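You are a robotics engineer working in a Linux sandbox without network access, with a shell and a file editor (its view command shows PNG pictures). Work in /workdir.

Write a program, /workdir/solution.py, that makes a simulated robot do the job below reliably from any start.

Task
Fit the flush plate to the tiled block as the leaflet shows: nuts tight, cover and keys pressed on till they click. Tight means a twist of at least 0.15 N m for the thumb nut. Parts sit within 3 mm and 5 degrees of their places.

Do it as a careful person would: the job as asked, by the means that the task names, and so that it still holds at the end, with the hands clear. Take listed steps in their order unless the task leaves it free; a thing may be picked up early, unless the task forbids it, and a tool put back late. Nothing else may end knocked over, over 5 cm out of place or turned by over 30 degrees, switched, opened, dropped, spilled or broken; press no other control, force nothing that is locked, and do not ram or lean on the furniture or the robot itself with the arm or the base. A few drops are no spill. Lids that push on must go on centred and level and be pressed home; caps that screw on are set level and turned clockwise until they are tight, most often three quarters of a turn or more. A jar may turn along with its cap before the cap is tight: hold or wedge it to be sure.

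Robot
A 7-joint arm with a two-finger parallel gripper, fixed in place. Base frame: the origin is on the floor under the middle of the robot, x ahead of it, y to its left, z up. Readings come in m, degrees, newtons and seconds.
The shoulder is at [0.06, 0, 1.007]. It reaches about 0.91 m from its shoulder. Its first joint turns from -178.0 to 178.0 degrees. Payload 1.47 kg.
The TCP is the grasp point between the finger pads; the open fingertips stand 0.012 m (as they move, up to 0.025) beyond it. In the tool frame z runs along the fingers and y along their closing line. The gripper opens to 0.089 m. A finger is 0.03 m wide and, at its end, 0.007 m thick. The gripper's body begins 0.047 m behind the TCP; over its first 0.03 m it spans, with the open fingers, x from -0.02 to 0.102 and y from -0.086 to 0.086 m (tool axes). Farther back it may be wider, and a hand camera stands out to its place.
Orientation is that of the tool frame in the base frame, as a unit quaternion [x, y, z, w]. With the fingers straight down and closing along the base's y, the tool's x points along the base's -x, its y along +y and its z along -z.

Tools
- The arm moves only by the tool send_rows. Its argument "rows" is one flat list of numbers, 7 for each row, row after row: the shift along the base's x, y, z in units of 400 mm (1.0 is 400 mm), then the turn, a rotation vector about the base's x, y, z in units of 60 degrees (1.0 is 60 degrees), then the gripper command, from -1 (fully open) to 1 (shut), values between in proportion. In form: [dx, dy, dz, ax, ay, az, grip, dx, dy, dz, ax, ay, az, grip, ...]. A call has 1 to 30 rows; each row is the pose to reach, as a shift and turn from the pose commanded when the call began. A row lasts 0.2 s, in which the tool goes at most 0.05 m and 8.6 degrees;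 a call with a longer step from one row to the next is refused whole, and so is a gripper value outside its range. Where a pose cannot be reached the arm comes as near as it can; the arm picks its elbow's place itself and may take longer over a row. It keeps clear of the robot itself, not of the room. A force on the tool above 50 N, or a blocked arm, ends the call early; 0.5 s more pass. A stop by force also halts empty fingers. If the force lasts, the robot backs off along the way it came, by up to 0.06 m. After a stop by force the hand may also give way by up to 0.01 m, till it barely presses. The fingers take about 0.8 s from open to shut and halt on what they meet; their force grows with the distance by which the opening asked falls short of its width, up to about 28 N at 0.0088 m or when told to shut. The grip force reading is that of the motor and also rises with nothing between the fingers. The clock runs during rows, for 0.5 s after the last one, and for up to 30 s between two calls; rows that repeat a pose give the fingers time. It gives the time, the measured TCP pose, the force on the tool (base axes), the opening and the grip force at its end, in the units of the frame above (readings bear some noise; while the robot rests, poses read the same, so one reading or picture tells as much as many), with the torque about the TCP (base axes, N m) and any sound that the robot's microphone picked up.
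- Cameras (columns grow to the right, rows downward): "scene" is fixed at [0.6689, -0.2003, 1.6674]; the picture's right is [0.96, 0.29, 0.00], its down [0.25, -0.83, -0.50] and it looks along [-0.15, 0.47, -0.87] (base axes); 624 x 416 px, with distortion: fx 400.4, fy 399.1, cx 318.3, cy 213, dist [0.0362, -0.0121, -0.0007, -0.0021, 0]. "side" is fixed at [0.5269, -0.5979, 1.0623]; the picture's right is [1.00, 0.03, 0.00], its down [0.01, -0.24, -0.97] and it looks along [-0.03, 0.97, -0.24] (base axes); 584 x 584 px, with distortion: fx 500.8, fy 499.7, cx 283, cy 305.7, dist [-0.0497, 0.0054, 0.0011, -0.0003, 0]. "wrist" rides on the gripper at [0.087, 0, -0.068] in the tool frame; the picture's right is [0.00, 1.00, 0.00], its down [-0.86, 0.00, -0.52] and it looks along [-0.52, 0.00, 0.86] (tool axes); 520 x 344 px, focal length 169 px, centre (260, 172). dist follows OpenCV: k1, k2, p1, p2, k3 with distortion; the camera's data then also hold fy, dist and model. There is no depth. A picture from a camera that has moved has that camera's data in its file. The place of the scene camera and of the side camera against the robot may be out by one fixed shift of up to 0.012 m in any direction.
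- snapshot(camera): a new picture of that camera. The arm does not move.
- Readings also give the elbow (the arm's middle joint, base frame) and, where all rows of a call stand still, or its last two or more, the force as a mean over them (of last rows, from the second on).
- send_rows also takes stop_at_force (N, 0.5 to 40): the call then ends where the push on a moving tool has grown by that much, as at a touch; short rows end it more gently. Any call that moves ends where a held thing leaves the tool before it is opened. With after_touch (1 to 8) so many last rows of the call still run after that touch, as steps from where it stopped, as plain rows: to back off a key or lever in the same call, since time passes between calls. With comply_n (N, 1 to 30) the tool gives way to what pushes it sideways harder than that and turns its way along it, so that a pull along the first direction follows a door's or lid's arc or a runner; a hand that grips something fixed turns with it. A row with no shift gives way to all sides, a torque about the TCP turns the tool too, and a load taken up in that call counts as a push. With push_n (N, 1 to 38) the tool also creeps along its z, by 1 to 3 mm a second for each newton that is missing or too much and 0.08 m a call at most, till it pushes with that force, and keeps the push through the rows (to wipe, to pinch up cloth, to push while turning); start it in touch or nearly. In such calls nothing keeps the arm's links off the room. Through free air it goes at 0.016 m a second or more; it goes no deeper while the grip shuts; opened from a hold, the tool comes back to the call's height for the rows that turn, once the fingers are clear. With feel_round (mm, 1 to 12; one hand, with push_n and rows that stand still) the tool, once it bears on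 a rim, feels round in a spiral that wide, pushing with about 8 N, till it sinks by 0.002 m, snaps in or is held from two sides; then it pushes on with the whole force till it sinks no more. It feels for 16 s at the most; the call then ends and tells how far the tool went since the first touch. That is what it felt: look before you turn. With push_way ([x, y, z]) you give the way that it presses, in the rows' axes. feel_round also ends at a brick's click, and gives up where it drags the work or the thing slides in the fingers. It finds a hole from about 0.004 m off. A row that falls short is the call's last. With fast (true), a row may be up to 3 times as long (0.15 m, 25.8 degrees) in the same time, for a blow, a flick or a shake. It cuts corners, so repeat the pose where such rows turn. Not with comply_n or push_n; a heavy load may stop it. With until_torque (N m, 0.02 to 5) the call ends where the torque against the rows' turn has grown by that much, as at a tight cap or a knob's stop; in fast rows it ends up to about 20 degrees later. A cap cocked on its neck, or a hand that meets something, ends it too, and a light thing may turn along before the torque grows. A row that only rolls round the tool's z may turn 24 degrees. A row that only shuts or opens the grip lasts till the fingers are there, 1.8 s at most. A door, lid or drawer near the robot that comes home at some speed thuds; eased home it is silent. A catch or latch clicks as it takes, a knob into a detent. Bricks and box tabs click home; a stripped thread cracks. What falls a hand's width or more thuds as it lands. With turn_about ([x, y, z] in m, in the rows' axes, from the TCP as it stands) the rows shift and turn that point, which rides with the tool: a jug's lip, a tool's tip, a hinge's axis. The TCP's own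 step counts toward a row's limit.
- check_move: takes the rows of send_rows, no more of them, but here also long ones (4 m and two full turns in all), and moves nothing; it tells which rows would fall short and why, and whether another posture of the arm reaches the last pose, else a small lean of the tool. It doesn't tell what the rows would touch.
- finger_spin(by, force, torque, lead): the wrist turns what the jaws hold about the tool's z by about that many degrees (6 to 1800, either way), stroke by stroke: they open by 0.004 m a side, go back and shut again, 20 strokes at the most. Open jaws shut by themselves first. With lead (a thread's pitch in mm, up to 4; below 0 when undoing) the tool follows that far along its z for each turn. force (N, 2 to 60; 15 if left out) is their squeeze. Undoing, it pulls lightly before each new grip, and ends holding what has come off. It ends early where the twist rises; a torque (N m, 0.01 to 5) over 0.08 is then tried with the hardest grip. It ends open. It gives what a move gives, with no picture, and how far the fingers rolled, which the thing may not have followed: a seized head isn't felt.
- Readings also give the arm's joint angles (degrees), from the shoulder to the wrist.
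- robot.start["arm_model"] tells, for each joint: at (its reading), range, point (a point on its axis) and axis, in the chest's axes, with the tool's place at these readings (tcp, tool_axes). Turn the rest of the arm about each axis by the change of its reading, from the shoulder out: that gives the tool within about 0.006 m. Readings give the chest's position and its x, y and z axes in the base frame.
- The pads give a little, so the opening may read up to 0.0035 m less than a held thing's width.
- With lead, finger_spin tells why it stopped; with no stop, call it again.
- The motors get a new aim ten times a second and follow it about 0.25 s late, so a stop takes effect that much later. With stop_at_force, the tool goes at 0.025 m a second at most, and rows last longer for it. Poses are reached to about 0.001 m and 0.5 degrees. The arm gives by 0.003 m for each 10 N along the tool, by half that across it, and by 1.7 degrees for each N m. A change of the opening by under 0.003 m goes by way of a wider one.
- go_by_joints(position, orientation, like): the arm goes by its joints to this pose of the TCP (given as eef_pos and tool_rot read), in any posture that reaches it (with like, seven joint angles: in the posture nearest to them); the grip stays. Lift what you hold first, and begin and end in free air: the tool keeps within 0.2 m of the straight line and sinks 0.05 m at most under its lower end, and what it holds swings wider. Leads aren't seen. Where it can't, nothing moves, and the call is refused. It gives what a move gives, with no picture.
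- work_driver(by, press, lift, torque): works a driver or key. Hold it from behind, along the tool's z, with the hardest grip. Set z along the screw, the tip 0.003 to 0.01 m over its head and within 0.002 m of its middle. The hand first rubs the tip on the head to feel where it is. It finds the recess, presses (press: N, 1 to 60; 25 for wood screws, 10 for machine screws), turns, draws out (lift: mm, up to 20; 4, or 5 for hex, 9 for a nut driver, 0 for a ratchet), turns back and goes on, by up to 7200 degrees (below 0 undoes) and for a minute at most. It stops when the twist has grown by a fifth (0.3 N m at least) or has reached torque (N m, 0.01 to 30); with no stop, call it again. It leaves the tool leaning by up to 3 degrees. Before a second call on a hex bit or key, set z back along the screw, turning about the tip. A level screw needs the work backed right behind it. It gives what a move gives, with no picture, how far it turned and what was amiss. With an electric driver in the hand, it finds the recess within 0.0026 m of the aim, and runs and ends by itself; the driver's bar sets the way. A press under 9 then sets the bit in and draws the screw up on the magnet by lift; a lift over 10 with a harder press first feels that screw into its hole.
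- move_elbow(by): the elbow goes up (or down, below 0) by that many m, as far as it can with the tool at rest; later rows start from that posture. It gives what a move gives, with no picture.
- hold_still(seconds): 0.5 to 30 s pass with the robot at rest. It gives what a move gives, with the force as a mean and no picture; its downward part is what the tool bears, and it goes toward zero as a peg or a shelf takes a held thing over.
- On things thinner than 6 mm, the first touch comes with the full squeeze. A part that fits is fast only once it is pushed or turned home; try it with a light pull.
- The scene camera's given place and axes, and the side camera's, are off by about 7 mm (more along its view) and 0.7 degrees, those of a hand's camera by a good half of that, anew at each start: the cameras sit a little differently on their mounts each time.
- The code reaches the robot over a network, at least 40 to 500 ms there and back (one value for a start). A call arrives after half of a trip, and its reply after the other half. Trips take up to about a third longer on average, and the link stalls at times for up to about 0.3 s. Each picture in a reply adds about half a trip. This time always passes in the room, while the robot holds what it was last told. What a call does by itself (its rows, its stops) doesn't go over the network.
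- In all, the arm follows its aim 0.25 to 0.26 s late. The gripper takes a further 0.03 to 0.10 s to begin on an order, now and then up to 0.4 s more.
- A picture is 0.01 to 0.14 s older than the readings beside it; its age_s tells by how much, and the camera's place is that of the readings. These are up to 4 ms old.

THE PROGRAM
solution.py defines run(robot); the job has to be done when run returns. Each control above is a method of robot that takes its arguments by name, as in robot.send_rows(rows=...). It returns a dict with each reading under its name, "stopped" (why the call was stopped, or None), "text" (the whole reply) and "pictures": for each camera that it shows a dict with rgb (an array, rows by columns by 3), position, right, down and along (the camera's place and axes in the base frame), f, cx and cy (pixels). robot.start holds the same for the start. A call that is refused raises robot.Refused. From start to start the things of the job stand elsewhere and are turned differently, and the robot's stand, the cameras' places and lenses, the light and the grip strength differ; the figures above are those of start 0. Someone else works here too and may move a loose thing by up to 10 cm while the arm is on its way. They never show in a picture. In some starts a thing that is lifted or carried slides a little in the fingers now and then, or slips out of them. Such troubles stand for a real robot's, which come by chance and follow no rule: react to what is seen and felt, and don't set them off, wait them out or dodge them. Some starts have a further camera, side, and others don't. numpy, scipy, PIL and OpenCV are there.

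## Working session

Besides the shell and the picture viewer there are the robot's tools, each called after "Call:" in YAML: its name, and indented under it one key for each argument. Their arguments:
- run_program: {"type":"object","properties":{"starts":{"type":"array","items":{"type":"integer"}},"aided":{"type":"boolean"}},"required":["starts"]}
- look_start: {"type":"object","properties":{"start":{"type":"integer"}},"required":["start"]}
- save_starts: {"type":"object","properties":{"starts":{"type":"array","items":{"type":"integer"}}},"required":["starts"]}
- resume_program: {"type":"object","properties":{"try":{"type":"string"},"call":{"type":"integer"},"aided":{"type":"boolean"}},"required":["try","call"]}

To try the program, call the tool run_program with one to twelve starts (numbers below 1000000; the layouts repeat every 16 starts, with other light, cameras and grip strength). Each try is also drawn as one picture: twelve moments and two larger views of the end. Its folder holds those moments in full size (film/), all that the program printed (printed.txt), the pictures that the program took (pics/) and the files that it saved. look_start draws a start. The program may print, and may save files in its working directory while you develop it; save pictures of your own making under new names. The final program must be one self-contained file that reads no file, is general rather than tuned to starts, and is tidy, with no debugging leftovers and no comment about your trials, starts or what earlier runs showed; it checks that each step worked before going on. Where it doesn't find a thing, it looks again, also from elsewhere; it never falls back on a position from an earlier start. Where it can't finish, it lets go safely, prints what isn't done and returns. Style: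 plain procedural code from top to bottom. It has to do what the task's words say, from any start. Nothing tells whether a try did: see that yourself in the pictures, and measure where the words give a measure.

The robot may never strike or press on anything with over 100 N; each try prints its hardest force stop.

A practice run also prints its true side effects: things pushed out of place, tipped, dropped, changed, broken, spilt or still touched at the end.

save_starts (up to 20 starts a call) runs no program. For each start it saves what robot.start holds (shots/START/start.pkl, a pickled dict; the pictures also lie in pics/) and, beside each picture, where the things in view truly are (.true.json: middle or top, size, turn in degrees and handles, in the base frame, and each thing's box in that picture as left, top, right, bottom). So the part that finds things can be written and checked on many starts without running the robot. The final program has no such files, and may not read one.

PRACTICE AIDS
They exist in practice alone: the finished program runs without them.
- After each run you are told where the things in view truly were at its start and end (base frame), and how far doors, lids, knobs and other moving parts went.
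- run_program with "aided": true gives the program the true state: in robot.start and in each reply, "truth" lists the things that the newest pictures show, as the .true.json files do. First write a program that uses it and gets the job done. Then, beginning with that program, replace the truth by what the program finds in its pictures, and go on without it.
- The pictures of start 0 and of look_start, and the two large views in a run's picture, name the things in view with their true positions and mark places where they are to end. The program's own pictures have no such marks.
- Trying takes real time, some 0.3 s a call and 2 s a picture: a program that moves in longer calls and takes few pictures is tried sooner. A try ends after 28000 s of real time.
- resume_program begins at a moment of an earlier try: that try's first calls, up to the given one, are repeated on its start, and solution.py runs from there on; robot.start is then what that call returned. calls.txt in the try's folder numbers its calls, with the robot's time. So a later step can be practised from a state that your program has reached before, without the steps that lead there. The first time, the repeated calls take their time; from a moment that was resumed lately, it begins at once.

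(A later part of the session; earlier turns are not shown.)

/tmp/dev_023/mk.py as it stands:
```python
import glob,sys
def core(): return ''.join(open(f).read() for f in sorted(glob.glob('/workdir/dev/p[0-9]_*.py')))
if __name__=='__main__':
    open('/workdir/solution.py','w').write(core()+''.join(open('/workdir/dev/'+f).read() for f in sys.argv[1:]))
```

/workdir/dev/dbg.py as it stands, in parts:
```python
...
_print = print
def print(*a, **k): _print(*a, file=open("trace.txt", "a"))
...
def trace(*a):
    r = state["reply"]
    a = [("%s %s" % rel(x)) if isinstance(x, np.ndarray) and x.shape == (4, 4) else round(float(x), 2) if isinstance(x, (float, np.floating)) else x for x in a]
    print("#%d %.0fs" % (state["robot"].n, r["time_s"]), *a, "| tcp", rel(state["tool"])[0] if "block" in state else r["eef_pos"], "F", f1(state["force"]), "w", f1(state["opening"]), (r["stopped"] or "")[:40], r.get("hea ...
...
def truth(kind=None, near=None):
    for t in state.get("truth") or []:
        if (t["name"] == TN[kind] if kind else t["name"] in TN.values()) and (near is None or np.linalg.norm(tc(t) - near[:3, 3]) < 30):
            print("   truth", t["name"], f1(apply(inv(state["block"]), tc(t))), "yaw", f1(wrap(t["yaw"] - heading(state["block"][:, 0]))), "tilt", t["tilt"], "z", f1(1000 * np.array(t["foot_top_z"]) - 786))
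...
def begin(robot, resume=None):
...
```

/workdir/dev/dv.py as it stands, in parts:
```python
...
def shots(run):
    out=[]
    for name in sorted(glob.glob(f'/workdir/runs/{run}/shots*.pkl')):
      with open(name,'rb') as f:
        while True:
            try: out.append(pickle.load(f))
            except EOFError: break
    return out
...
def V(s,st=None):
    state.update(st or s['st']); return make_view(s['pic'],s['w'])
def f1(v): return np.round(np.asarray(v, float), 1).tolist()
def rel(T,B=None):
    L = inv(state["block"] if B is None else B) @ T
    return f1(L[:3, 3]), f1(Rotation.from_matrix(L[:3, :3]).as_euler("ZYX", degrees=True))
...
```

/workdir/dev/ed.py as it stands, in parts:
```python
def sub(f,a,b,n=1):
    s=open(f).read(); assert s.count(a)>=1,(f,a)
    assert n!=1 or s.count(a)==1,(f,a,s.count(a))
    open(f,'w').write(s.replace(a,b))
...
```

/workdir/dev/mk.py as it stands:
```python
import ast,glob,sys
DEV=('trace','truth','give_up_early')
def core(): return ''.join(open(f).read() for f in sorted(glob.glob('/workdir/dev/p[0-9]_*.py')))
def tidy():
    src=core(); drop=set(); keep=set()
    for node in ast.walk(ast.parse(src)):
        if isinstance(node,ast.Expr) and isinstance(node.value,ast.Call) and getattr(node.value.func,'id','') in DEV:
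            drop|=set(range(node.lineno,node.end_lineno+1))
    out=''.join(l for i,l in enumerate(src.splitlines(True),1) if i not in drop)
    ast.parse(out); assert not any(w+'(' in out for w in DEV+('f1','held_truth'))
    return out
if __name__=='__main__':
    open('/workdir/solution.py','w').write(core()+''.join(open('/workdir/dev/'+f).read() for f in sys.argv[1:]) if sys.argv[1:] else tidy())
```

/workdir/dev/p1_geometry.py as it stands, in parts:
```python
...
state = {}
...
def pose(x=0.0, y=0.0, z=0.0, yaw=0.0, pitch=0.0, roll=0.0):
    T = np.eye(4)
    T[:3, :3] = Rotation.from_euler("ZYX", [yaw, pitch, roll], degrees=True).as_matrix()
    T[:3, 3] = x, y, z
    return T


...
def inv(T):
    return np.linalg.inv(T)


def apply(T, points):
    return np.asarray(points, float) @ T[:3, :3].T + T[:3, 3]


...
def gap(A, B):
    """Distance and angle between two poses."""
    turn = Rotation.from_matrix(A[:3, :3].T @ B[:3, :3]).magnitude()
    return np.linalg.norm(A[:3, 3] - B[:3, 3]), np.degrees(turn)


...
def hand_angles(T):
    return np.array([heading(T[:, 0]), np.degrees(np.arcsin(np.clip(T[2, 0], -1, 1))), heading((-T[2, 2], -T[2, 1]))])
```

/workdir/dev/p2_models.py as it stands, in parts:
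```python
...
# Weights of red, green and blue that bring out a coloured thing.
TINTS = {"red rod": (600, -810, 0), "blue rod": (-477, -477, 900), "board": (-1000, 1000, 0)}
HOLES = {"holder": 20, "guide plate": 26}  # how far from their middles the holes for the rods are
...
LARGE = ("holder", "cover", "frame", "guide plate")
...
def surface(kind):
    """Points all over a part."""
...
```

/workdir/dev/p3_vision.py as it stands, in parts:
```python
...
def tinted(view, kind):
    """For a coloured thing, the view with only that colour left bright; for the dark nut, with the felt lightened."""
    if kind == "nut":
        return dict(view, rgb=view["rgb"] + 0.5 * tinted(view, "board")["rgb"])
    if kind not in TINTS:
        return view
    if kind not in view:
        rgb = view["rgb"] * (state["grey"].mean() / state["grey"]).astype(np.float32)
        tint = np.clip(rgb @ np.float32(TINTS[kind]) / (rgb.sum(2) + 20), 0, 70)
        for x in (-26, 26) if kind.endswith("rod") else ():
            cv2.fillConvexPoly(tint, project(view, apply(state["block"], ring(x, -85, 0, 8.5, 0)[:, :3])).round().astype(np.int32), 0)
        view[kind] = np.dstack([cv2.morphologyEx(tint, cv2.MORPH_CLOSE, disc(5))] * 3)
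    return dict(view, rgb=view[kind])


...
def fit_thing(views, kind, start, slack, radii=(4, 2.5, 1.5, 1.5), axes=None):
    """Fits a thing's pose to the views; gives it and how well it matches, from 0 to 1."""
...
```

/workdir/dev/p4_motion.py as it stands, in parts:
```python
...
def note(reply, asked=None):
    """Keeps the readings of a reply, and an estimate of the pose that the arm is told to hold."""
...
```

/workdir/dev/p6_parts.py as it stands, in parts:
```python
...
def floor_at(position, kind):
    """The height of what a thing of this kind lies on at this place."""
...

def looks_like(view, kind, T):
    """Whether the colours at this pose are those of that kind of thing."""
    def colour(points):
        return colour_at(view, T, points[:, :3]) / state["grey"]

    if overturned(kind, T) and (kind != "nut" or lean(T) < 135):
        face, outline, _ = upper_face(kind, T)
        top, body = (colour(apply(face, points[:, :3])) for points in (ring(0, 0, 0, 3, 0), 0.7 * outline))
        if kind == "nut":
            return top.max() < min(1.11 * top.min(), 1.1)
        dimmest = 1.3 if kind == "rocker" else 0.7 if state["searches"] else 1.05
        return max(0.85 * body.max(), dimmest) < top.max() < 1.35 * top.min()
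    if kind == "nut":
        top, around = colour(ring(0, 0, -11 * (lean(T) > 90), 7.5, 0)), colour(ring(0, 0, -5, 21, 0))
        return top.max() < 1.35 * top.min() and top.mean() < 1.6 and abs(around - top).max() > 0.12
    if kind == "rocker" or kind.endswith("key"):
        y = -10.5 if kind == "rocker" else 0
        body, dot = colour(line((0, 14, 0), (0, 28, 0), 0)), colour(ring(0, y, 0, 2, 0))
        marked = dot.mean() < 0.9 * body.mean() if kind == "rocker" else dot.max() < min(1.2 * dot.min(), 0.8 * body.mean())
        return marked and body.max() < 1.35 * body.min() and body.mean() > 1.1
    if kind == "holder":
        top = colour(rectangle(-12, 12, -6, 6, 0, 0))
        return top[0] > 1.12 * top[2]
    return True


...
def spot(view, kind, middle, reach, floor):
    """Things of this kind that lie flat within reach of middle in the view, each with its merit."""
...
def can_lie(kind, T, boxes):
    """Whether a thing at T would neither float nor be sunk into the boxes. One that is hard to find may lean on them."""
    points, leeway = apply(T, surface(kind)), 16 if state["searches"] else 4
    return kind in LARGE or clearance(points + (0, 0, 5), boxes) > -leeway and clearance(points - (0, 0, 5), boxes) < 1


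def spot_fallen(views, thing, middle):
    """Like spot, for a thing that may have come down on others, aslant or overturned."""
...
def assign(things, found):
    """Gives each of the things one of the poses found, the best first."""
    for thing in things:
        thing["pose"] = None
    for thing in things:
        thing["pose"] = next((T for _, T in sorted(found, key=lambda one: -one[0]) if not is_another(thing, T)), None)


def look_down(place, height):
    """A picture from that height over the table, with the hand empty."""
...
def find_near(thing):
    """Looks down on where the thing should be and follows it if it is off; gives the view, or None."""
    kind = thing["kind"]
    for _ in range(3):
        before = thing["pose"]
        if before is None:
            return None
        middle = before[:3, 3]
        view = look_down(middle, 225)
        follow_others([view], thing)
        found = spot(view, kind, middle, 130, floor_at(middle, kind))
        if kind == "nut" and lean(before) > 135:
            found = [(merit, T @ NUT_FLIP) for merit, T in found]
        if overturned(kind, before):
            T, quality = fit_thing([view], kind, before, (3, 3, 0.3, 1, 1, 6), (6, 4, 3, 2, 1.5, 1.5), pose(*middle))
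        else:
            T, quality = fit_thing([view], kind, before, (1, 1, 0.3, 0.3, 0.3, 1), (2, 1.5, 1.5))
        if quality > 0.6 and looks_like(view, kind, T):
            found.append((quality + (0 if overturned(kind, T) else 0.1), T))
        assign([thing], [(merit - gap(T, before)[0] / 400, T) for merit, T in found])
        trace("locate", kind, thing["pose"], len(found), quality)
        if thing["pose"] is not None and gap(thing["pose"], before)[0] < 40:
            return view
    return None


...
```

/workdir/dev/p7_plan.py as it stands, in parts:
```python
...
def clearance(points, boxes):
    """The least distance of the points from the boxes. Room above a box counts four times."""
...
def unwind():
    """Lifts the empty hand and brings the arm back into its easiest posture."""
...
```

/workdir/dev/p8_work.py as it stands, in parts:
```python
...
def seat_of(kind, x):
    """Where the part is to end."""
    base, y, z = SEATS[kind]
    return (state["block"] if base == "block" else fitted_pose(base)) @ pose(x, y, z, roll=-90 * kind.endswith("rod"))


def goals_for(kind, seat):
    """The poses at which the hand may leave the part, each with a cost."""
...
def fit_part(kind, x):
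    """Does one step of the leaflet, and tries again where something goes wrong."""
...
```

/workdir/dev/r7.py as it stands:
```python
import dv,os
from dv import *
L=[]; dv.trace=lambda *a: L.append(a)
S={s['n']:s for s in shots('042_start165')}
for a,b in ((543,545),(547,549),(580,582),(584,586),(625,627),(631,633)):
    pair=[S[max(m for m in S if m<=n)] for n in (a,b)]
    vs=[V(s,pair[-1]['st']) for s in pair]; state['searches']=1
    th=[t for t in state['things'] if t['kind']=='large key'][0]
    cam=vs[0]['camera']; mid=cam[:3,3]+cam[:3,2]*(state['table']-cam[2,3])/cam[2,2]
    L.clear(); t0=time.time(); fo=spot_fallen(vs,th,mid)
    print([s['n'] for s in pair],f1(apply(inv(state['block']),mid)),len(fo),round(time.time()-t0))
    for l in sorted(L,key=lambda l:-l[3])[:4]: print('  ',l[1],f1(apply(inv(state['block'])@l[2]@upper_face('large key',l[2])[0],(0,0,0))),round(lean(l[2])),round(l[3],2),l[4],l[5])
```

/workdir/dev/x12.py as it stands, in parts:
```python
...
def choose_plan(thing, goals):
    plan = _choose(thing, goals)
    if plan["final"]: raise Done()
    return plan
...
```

```bash
cd /workdir/dev; python3 - <<'E'
from ed import sub
sub('p6_parts.py','''    """Whether a thing at T would neither float nor be sunk into the boxes. One that is hard to find may lean on them."""
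    points, leeway = apply(T, surface(kind)), 16 if state["searches"] else 4
    return kind in LARGE or''','''    """Whether a thing at T would neither float nor be sunk into the boxes. A key that is hard to find may lean on them."""
    points, leeway = apply(T, surface(kind)), 16 if kind.endswith("key") and hard_to_find() else 4
    if kind.endswith("key") and clearance(np.array([[*points[:, :2].mean(0), points[:, 2].max() - 8]]), boxes) < 0:
        return False
    return kind in LARGE or''')
sub('p6_parts.py','0.7 if state["searches"] else 1.05','0.7 if hard_to_find() else 1.05')
sub('p6_parts.py','''def looks_like(view, kind, T):''','''def hard_to_find():
    """Whether the part that is next has been sought in vain more than once, so that a fainter sign of it must do."""
    return state["searches"] > 1


def looks_like(view, kind, T):''')
sub('p6_parts.py','''        if quality > 0.6 and looks_like(view, kind, T):
            found.append((quality + (0 if''','''        if quality > (0.45 if hard_to_find() else 0.6) and looks_like(view, kind, T):
            found.append((quality + (0 if''')
sub('p3_vision.py','''for the dark nut, with the felt lightened."""
    if kind == "nut":
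        return dict(view, rgb=view["rgb"] + 0.5 * tinted(view, "board")["rgb"])
''','''for the dark nut, with felt and wood lightened."""
    if kind == "nut":
        return dict(view, rgb=view["rgb"] + 0.5 * np.maximum(tinted(view, "board")["rgb"], tinted(view, "wood")["rgb"]))
''')
sub('p2_models.py','"board": (-1000, 1000, 0)}','"board": (-1000, 1000, 0), "wood": (250, 0, -250)}')
E
sed -i "s/state\['searches'\]=1/state['searches']=2/" r7.py; OMP_NUM_THREADS=1 python3 r7.py | grep -v " 0\.[0-7][0-9]* "; sed -n '/^#203 /,/^#208 /p' ../runs/042_start165/log.txt | grep "^#" | cut -c1-80;  sed -n '/^#534 /,/^#539 /p' ../runs/042_start165/log.txt | grep "^#" | cut -c1-80; ls ../runs/042_start165 | grep state_step; sed -n '202,207p;533,538p' ../runs/042_start165/calls.txt
cat > x15.py <<'E'
def run(robot):
    nut = robot.start["time_s"] < 600
    begin(robot, "042_start165/state_step5_190.pkl" if nut else "042_start165/state_step9_520.pkl")
    kind, x = ("nut", 82) if nut else ("large key", -29)
    state["robot"].n = 206 if nut else 537
    state.update(inject=0, edge=0, grip=89); note(robot.start)
    loose = [t for t in state["things"] if t["kind"] == kind and not t["settled"]]
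    thing = min(loose, key=lambda t: np.inf if t["pose"] is None else gap(t["pose"], seat_of(kind, x))[0])
    for t in loose: t["settled"] = t is not thing
    thing.update(pose=None, way=[apply(state["block"], (-157, -78, 0) if nut else (140, -51, 0))])
    try:
        fit_part(kind, x); unwind(); look_down(state["block"][:3, 3], 260); trace("END"); truth()
    except Exception:
        print(traceback.format_exc()[-900:])
    _print(state.get("troubles"))
def give_up_early(reason):
    state.setdefault("troubles", []).append(reason[:40])
    if len(state["troubles"]) >= 9: raise RuntimeError("often: " + reason)
E
python3 mk.py dbg.py x15.py
```

```text
[543, 545] [135.9, -56.5, -46.0] 0 13
[547, 549] [280.0, -96.6, -46.0] 0 14
[580, 582] [98.9, -28.3, -46.0] 4 14
   (0, 90) [131.7, -45.7, 20.1] 77 0.98 True True
   (0, 90) [131.8, -45.7, 20.1] 77 0.97 True True
   (0, 90) [131.8, -45.7, 20.2] 77 0.97 True True
[584, 586] [245.1, -71.6, -46.0] 8 12
[625, 627] [136.3, -38.4, -46.0] 3 12
   (0, 90) [131.8, -45.5, 20.3] 79 0.97 True True
   (0, 90) [131.8, -45.5, 20.2] 79 0.96 True True
   (0, 90) [131.8, -45.5, 20.2] 79 0.95 True True
[631, 633] [262.0, -139.7, -46.0] 0 11
   (0, 90) [356.9, -84.0, 34.1] 95 0.82 True True
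   (0, 90) [357.5, -83.7, 32.8] 95 0.82 True True
#203 send_rows {'rows': 30} [nut]
#204 hold_still {'seconds': 0.5} [nut]
#205 send_rows {'rows': 1} [nut]
#206 send_rows {'rows': 4} [nut]
#207 send_rows {'rows': 2} [nut]
#208 go_by_joints {'position': [0.2558, 0.4003, 0.9171732940663617], 'like': [63
#534 send_rows {'rows': 20} [large key]
#535 hold_still {'seconds': 0.5} [large key]
#536 send_rows {'rows': 1} [large key]
#537 send_rows {'rows': 4} [large key]
#538 send_rows {'rows': 5} [large key]
#539 snapshot {'camera': 'wrist'} [large key]
state_step0_22.pkl
state_step10_698.pkl
state_step1_63.pkl
state_step2_86.pkl
state_step3_135.pkl
state_step4_190.pkl
state_step5_190.pkl
state_step6_381.pkl
state_step7_449.pkl
state_step8_497.pkl
state_step9_520.pkl
202 321.4 s send_rows
203 322.6 s send_rows
204 323.6 s hold_still
205 324.8 s send_rows
206 326.2 s send_rows
207 327.7 s send_rows
533 899.8 s send_rows
534 901.3 s send_rows
535 902.4 s hold_still
536 903.8 s send_rows
537 905.9 s send_rows
538 907.5 s send_rows
```

Call:
resume_program:
  try: "042_start165"
  call: 206
  aided: true

```text
start 165: the program ran to its end; ended at 749 s after 152 calls; force stops 0; side effects: none; picture: runs/043_start165/film.png
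truly, at the start (base frame, m): rocker middle [0.281, 0.279, 0.748], turned 126.0 degrees; push rod middle [0.739, -0.025, 0.747], turned -106.0 degrees; rocker middle [0.045, 0.454, 0.748], turned 48.0 degrees; push rod middle [0.46, 0.124, 0.753], turned 12.0 degrees; guide plate middle [0.11, 0.535, 0.754], turned -47.0 degrees; mounting frame middle [0.254, 0.589, 0.753], turned -47.0 degrees; thumb nut middle [0.676, -0.133, 0.745], turned -178.0 degrees; thumb nut middle [0.571, -0.022, 0.751], turned -157.0 degrees; cover plate middle [0.654, 0.159, 0.758], turned -46.0 degrees; large flush key middle [0.555, 0.075, 0.754], turned 4.0 degrees; small flush key middle [0.33, 0.221, 0.748], turned 147.0 degrees; key board middle [0.611, 0.117, 0.758], turned -46.0 degrees; tiled block middle [0.421, 0.343, 0.769], turned -45.0 degrees
truly, at the end (base frame, m): rocker middle [0.41, 0.369, 0.768], turned -45.0 degrees; push rod middle [0.739, -0.025, 0.747], turned -106.0 degrees; rocker middle [0.447, 0.332, 0.768], turned -45.0 degrees; push rod middle [0.46, 0.124, 0.753], turned 12.0 degrees; guide plate middle [0.421, 0.343, 0.789], turned -45.0 degrees; mounting frame middle [0.421, 0.343, 0.793], turned 135.0 degrees; thumb nut middle [0.676, -0.133, 0.745], turned -178.0 degrees; thumb nut middle [0.479, 0.285, 0.795], turned -45.0 degrees; cover plate middle [0.654, 0.159, 0.758], turned -46.0 degrees; large flush key middle [0.555, 0.075, 0.754], turned 4.0 degrees; small flush key middle [0.33, 0.221, 0.748], turned 147.0 degrees; tiled block middle [0.421, 0.343, 0.769], turned -45.0 degrees; rocker board middle [0.209, 0.548, 0.744], turned -47.0 degrees; key board middle [0.611, 0.117, 0.758], turned -46.0 degrees; flush plate leaflet middle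 [0.639, 0.553, 0.873], turned -52.0 degrees
[(2, 'the arm did not get where it was sent (INJECTED drop at row '), (3, 'the frame is not where it was'), (3, 'the arm did not get where it was sent (INJECTED drop at row '), 'the arm did not get where it was sent (s', 'the nut is upside down, for its thread d']
```

Call:
resume_program:
  try: "042_start165"
  call: 537
  aided: true

```text
start 165: the program ran to its end; ended at 944 s after 13 calls; force stops 0; side effects: flush wall is still touched; picture: runs/044_start165/film.png
truly, at the start (base frame, m): rocker middle [0.281, 0.279, 0.748], turned 126.0 degrees; push rod middle [0.739, -0.025, 0.747], turned -106.0 degrees; rocker middle [0.045, 0.454, 0.748], turned 48.0 degrees; push rod middle [0.46, 0.124, 0.753], turned 12.0 degrees; guide plate middle [0.11, 0.535, 0.754], turned -47.0 degrees; mounting frame middle [0.254, 0.589, 0.753], turned -47.0 degrees; thumb nut middle [0.676, -0.133, 0.745], turned -178.0 degrees; thumb nut middle [0.571, -0.022, 0.751], turned -157.0 degrees; cover plate middle [0.654, 0.159, 0.758], turned -46.0 degrees; large flush key middle [0.555, 0.075, 0.754], turned 4.0 degrees; small flush key middle [0.33, 0.221, 0.748], turned 147.0 degrees; key board middle [0.611, 0.117, 0.758], turned -46.0 degrees; tiled block middle [0.421, 0.343, 0.769], turned -45.0 degrees
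truly, at the end (base frame, m): push rod middle [0.554, 0.284, 0.747], turned 129.0 degrees; push rod middle [0.439, 0.324, 0.779], turned -164.0 degrees; guide plate middle [0.421, 0.342, 0.789], turned -45.0 degrees; mounting frame middle [0.421, 0.343, 0.793], turned 135.0 degrees; thumb nut middle [0.676, -0.133, 0.745], turned -178.0 degrees; thumb nut middle [0.259, 0.389, 0.745], turned -137.0 degrees; cover plate middle [0.421, 0.343, 0.798], turned -45.0 degrees; large flush key middle [0.55, 0.226, 0.756], turned 44.0 degrees; small flush key middle [0.33, 0.221, 0.748], turned 147.0 degrees; key board middle [0.611, 0.117, 0.758], turned -46.0 degrees; tiled block middle [0.421, 0.343, 0.769], turned -45.0 degrees; flush plate leaflet middle [0.639, 0.553, 0.873], turned -52.0 degrees; blue pyjama top middle [0.936, 0.088, 0.769], its own corners (two of the hem, then the upper outer ends) [[0.984, 0.108, 0.742], [0.934, 0.065, 0.741], [0.89, 0.013, 0.741], [0.955, 0.16, 0.741]], the middle of its top edge [0.887, 0.059, 0.762], 20% lying open
[(2, 'the arm did not get where it was sent (INJECTED drop at row '), (3, 'the frame is not where it was'), (3, 'the arm did not get where it was sent (INJECTED drop at row '), (5, 'the arm did not get where it was sent (INJECTED drop at row '), (5, 'the fingers did not close on the nut'), (5, 'the nut was not found'), (5, 'the nut was not found'), (5, 'the nut was not found'), (5, 'the nut was not found'), (6, 'the arm did not get where it was sent (INJECTED drop at row '), (7, 'the arm did not get where it was sent (INJECTED drop at row '), 'the fingers met something beside the lar']
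```

```bash
cd /workdir/runs; for r in 043 044; do echo == $r; grep -v "fallen?\|516.[0-9], -155" ${r}_start165/trace.txt | sed 's/| tcp.*F \[/F [/' | cut -c1-150 | awk '!(/truth/ && s[$0]++)' | head -48; done
```

```text
== 043
#212 333s fallen [-146.3, -84.6, -34.3] [43.0, 13.3, 14.7] F [0.4, 0.9, -0.8] w 88.9  
   truth thumb nut [-147.2, -84.7, -41.2] yaw -92.0 tilt 180 z [-46.0, -35.0]
#214 337s locate nut [-145.8, -84.4, -34.4] [43.0, 13.4, 14.7] 2 0.7 F [-0.2, -0.6, -0.4] w 88.9  
#216 351s refit nut [-145.8, -84.3, -34.4] [43.0, 13.4, 14.1] 0.6 F [-0.3, 0.1, -0.7] w 36.1  
#216 351s plan False 32.93 24 6 [-167.0, 0.0, -7.0] [-3.0, 1.6, -4.5] [-226.2, -68.5, -23.8] [-18.5, 13.4, 14.1] F [-0.3, 0.1, -0.7] w 36.1  
#220 366s down [-149.7, -87.9, -12.9] [-167.0, 0.0, 173.0] F [-0.1, -0.4, -0.2] w 36.1  
#223 369s TROUBLE the arm did not get where it was sent (stopped in row 2: the held thing left the tool; the commanded pose is now the measured one) F
#228 377s block again [-0.3, 0.1, 0.0] [-0.0, 0.0, 0.0] 0.96 F [-0.5, -0.1, -0.5] w 88.4  
#232 380s fallen [-146.8, -82.5, -33.3] [43.1, 12.3, 11.8] F [0.7, 0.1, -0.2] w 88.9  
   truth thumb nut [-147.2, -83.3, -41.2] yaw -91.0 tilt 180 z [-46.0, -35.0]
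#234 385s locate nut None 0 0.58 F [0.1, 0.4, 0.6] w 88.3  
#246 404s locate nut [-147.4, -82.5, -35.0] [44.5, -0.0, -0.0] 2 0.66 F [0.1, 0.4, 0.5] w 88.2  
#248 429s refit nut [-147.3, -82.9, -34.9] [44.5, -1.2, -0.4] 0.66 F [1.0, 0.3, 0.2] w 36.1  
#248 429s plan False 33.83 24 6 [179.5, 18.0, -0.0] [-8.4, 8.4, -3.5] [-226.2, -68.5, -27.2] [-18.5, 0.0, 0.0] F [1.0, 0.3, 0.2] w 36.1  
#251 454s down [-151.4, -82.8, -14.7] [179.5, -18.0, 180.0] F [-0.1, 0.1, 0.1] w 36.1  
#255 462s set down [-224.6, -69.4, -29.0] [-18.6, 0.1, 0.1] F [0.8, -0.7, 0.2] w 23.8 stopped in row 7: the force on the tool  
#260 466s locate nut [-225.0, -69.3, -29.2] [-18.5, -0.0, -0.0] 2 0.72 F [0.0, 0.1, 0.1] w 88.3  
#263 469s refit nut [-224.5, -69.5, -28.9] [-18.5, 0.8, 0.6] 0.83 F [0.3, 0.1, -0.8] w 35.7  
   truth thumb nut [-225.0, -69.1, -35.2] yaw -154.0 tilt 180 z [-40.0, -29.0]
#263 469s plan True 8.0 24 6 [116.5, 0.0, -0.0] [0.0, 0.0, -9.0] [82.0, -0.0, 21.0] [-60.0, 0.0, 0.0] F [0.3, 0.1, -0.8] w 35.7  
#267 474s down [-224.5, -69.5, -12.9] [116.5, 0.0, 180.0] F [0.3, -0.7, -0.5] w 35.7  
#269 475s hold q 0.81 shift [-0.1, 0.2, 0.4] turn [-0.0, 1.1, 0.0] TRUE [-0.3, -0.2, -0.2] tilt 180 F [0.2, -0.1, 0.2] w 24.0  
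#272 480s hold q 1.0 shift [-0.4, 0.2, 0.2] turn [-0.0, 2.6, 0.0] TRUE [-0.4, 0.2, 0.8] tilt 180 F [-0.3, -0.4, -0.2] w 24.0  
#275 483s lowered [82.2, 0.2, 19.4] [-60.0, -0.1, -0.1] F [-0.8, 0.2, -0.4] w 24.0  
#276 484s TROUBLE the nut is upside down, for its thread does not meet the stud's F [-0.7, -0.3, 0.6] w 24.0  
   truth thumb nut [82.6, 1.0, 26.8] yaw 164.0 tilt 180 z [22.0, 33.0]
#280 492s set down [-224.0, -70.5, -29.0] [-18.5, 0.2, -0.0] F [0.1, 0.3, 0.5] w 24.0 stopped in row 6: the force on the tool  
#285 496s block again [0.3, -0.1, 0.0] [-0.0, 0.0, 0.0] 0.94 F [0.0, 0.4, 0.5] w 89.0  
#287 498s locate nut [-224.3, -70.6, -40.2] [44.5, 0.0, 180.0] 2 0.68 F [1.2, -0.1, 0.5] w 89.0  
#289 504s refit nut [-224.0, -70.3, -39.9] [44.5, -2.3, 179.7] 0.83 F [0.2, 0.6, -1.5] w 36.0  
   truth thumb nut [-225.0, -70.6, -35.2] yaw -154.0 tilt 180 z [-40.0, -29.0]
#289 504s plan False 19.75 24 6 [44.5, -22.0, -0.0] [3.4, -0.0, -6.1] [-226.2, -68.5, -26.7] [-153.5, -90.0, 0.0] F [0.2, 0.6, -1.5] w 36.0  
#292 510s down [-215.2, -61.5, -10.6] [44.5, 22.0, 180.0] F [0.8, -0.5, 0.3] w 36.0  
#298 520s set down [-225.7, -69.5, -28.3] [-138.2, -89.8, -15.5] F [-0.3, -0.4, 1.4] w 22.2 stopped in row 7: the force on the tool  
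#304 529s locate nut [-225.8, -69.7, -28.2] [-153.6, -89.9, 0.6] 1 0.94 F [1.6, 1.1, 0.7] w 88.8  
#306 534s refit nut [-225.8, -69.7, -28.9] [-153.3, -89.7, -0.2] 0.7 F [0.3, 0.3, 0.0] w 36.6  
   truth thumb nut [-230.6, -72.0, -29.2] yaw 116.0 tilt 90 z [-45.0, -13.0]
#306 534s plan False 18.97 24 6 [26.6, -22.0, -0.0] [-4.3, 0.0, 2.8] [-226.2, -68.5, -27.7] [-153.5, 0.0, 0.0] F [0.3, 0.3, 0.0] w 36.6  
#311 541s down [-214.9, -64.2, -10.1] [26.6, 22.0, 180.0] F [-0.4, -0.5, 0.7] w 36.6  
#317 551s set down [-226.3, -67.8, -28.9] [-153.5, 0.0, 0.0] F [0.0, -0.5, 0.8] w 22.0 stopped in row 7: the force on the tool  
#323 559s block again [0.2, 0.2, 0.0] [-0.1, 0.0, 0.0] 0.95 F [0.6, 0.2, 0.3] w 88.7  
#327 563s locate nut [-226.6, -68.3, -29.2] [-153.5, -0.0, -0.0] 2 0.72 F [0.0, 0.0, 0.0] w 88.7  
#330 566s refit nut [-226.0, -68.1, -29.4] [-153.5, -0.4, -0.5] 0.87 F [-0.5, 0.0, 0.0] w 36.2  
   truth thumb nut [-226.4, -67.7, -35.2] yaw 49.0 tilt 0 z [-40.0, -29.0]
#330 566s plan True 8.01 24 6 [116.5, 0.0, -0.0] [0.0, 0.0, -9.0] [82.0, -0.0, 21.0] [180.0, 0.0, 0.0] F [-0.5, 0.0, 0.0] w 36.2  
#333 570s down [-226.0, -68.1, -13.4] [116.5, 0.0, 180.0] F [0.4, -0.4, 0.4] w 36.2  
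#335 571s hold q 0.79 shift [-0.1, 0.3, 0.3] turn [-0.0, 1.3, 0.0] TRUE [0.9, -0.4, -0.8] tilt 0 F [-0.0, 0.0, 0.0] w 22.2  
#338 576s hold q 0.93 shift [-0.5, 0.3, 0.3] turn [-0.0, 2.0, 0.0] TRUE [-0.1, -0.1, -0.9] tilt 0 F [0.2, -0.1, -0.2] w 22.2  
== 044
#541 910s fallen [173.1, 8.7, -37.9] [-91.0, -0.3, 175.5] F [-0.3, 0.7, -0.7] w 88.7  
   truth large flush key [173.8, 8.8, -30.2] yaw 89.0 tilt 176 z [-40.0, -19.0]
#543 925s locate large key [173.0, 8.7, -37.9] [-90.9, -0.3, 175.7] 1 1.0 F [-0.1, -0.3, 0.1] w 88.7  
#545 933s refit large key [173.2, 8.6, -38.2] [-90.7, -0.5, 176.0] 0.99 F [0.7, -0.3, 0.2] w 68.5  
#545 933s plan False 68.09 64 2.5 [90.0, -22.0, -0.0] [-13.2, 0.0, -14.5] [223.7, -84.1, -13.2] [150.3, 90.0, 0.0] F [0.7, -0.3, 0.2] w 68.5  
#550 944s down [174.4, 29.4, -5.3] [90.0, 22.0, 180.0] F [0.1, 0.0, 0.9] w 68.5 stopped in row 2: the force on the tool  
#550 944s TROUBLE the fingers met something beside the large key F [0.1, 0.0, 0.9] w 68.5 stopped in row 2: the force on the tool  
ls_for(kind, seat))
  File "solution.py", line 1481, in take
    raise Trouble("the fingers met something beside the %s" % kind)
<run_path>.Trouble: the fingers met something beside the large key

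During handling of the above exception, another exception occurred:

Traceback (most recent call last):
  File "solution.py", line 1898, in run
    fit_part(kind, x); unwind(); look_down(state["block"][:3, 3], 260); trace("END"); truth()
    ~~~~~~~~^^^^^^^^^
  File "solution.py", line 1770, in fit_part
    trace("TROUBLE", reason); truth(kind); give_up_early(reason)
                                           ~~~~~~~~~~~~~^^^^^^^^
  File "solution.py", line 1904, in give_up_early
    if len(state["troubles"]) >= 9: raise RuntimeError("often: " + reason)
                                    ^^^^^^^^^^^^^^^^^^^^^^^^^^^^^^^^^^^^^^
RuntimeError: often: the fingers met something beside the large key
```

```bash
cd /workdir/dev; cat > r9.py <<'E'
import dv,os
from dv import *
dv.trace=lambda *a: None
S={s['n']:s for s in shots('042_start165')}
pair=[S[580],S[582]]; vs=[V(s,pair[-1]['st']) for s in pair]; state['searches']=2
th=[t for t in state['things'] if t['kind']=='large key'][0]
assign([th],spot_fallen(vs,th,apply(state['block'],(99,-28,-46)))); T=th['pose']; print(rel(T))
v=V(S[588],pair[-1]['st']); state['searches']=2
T2,q=fit_thing([v],'large key',T,(3,3,0.3,1,1,6),(6,4,3,2,1.5,1.5),pose(*T[:3,3])); print('near',q,looks_like(v,'large key',T2),[ (round(m,2),rel(P)) for m,P in spot(v,'large key',T[:3,3],130,floor_at(T[:3,3],'large key'))])
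th['pose']=T2; th['failed']=[]
p=choose_plan(th,goals_for('large key',seat_of('large key',-29)))
G=T2@p['pose']; print(p['final'],p['cost'],p['width'],p['spare'],'tcp',rel(G)[0],f1(hand_angles(inv(state['block'])@G)),'goal',rel(p['goal']))
E
OMP_NUM_THREADS=1 python3 r9.py; diff old5/p6_parts.py p6_parts.py; diff old5/p3_vision.py p3_vision.py
```

```text
([146.7, -45.8, -9.2], [90.2, 0.4, 77.2])
near 1.0 True []
False 20.412412684652733 51 6 tcp [150.9, -45.3, 20.0] [0.1, -22.0, -0.0] goal ([223.7, -84.1, -22.7], [150.3, 0.0, 0.0])
16a17,21
> def hard_to_find():
>     """Whether the part that is next has been sought in vain more than once, so that a fainter sign of it must do."""
>     return state["searches"] > 1
> 
> 
27c32
<         dimmest = 1.3 if kind == "rocker" else 0.7 if state["searches"] else 1.05
---
>         dimmest = 1.3 if kind == "rocker" else 0.7 if hard_to_find() else 1.05
120,122c125,129
<     """Whether a thing at T would neither float nor be sunk into the boxes."""
<     points = apply(T, surface(kind))
<     return kind in LARGE or clearance(points + (0, 0, 5), boxes) > -4 and clearance(points - (0, 0, 5), boxes) < 1
---
>     """Whether a thing at T would neither float nor be sunk into the boxes. A key that is hard to find may lean on them."""
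>     points, leeway = apply(T, surface(kind)), 16 if kind.endswith("key") and hard_to_find() else 4
>     if kind.endswith("key") and clearance(np.array([[*points[:, :2].mean(0), points[:, 2].max() - 8]]), boxes) < 0:
>         return False
>     return kind in LARGE or clearance(points + (0, 0, 5), boxes) > -leeway and clearance(points - (0, 0, 5), boxes) < 1
251c258
<         if quality > 0.6 and looks_like(view, kind, T):
---
>         if quality > (0.45 if hard_to_find() else 0.6) and looks_like(view, kind, T):
194c194
<     """For a coloured thing, the view with only that colour left bright; for the dark nut, with the felt lightened."""
---
>     """For a coloured thing, the view with only that colour left bright; for the dark nut, with felt and wood lightened."""
196c196
<         return dict(view, rgb=view["rgb"] + 0.5 * tinted(view, "board")["rgb"])
---
>         return dict(view, rgb=view["rgb"] + 0.5 * np.maximum(tinted(view, "board")["rgb"], tinted(view, "wood")["rgb"]))
```

```bash
cd /workdir/dev; ls; python3 mk.py; wc /workdir/solution.py; grep -nE "trace|pickle|truth|open\(|dbg|imwrite|\.save" /workdir/solution.py | head -20; python3 -c "
import ast,sys
src=open('/workdir/solution.py').read()
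t=ast.parse(src)
defs=[n.name for n in t.body if isinstance(n,(ast.FunctionDef,ast.ClassDef))]
names=[n.id for n in ast.walk(t) if isinstance(n,ast.Name) and isinstance(n.ctx,ast.Load)]
print('unused defs',[d for d in defs if d not in names])
gl=[x.id for n in t.body if isinstance(n,ast.Assign) for tt in n.targets for x in ast.walk(tt) if isinstance(x,ast.Name)]
print('unused globals',[g for g in gl if g not in names])
print(len(defs))
"; cd /workdir; python3 -c "import solution; print('ok')"
```

```text
an.py
cal0.pkl
cal1.pkl
crop.py
dbg.py
drawlay.py
dv.py
ed.py
fallback_032.py
fitdev.py
forces.py
full.py
g1.py
g2.py
g3.py
g4.py
gp.py
lay.py
lay2.py
lay3.py
lay4.py
layouts.pkl
m1.py
m2.py
m3.py
margins.py
mk.py
old
old2
old3
old4
old5
p1_geometry.py
p2_models.py
p3_vision.py
p4_motion.py
p5_find.py
p6_parts.py
p7_plan.py
p8_work.py
p9_run.py
r1.py
r2.py
r3.py
r4.py
r5.py
r6.py
r7.py
r8.py
r9.py
s1011.pkl
stress.py
t1.py
t10.py
t11.py
t12.py
t13.py
t14.py
t15.py
t16.py
t17.py
t18.py
t19.py
t2.py
t20.py
t21.py
t22.py
t23.py
t24.py
t25.py
t26.py
t27.py
t3.py
t30.py
t31.py
t32.py
t33.py
t34.py
t35.py
t36.py
t37.py
t38.py
t39.py
t4.py
t40.py
t41.py
t42.py
t43.py
t44.py
t45.py
t46.py
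t47.py
t48.py
t49.py
t5.py
t50.py
t6.py
t7.py
t8.py
t9.py
tc.py
tq.sh
tr.sh
v.py
x1.py
x10.py
x11.py
x12.py
x13.py
x14.py
x15.py
x2.py
x3.py
x4.py
x5.py
x6.py
x7.py
x8.py
x9.py
xlib.py
 1788 11574 85146 /workdir/solution.py
unused defs ['run']
unused globals []
151
ok
```

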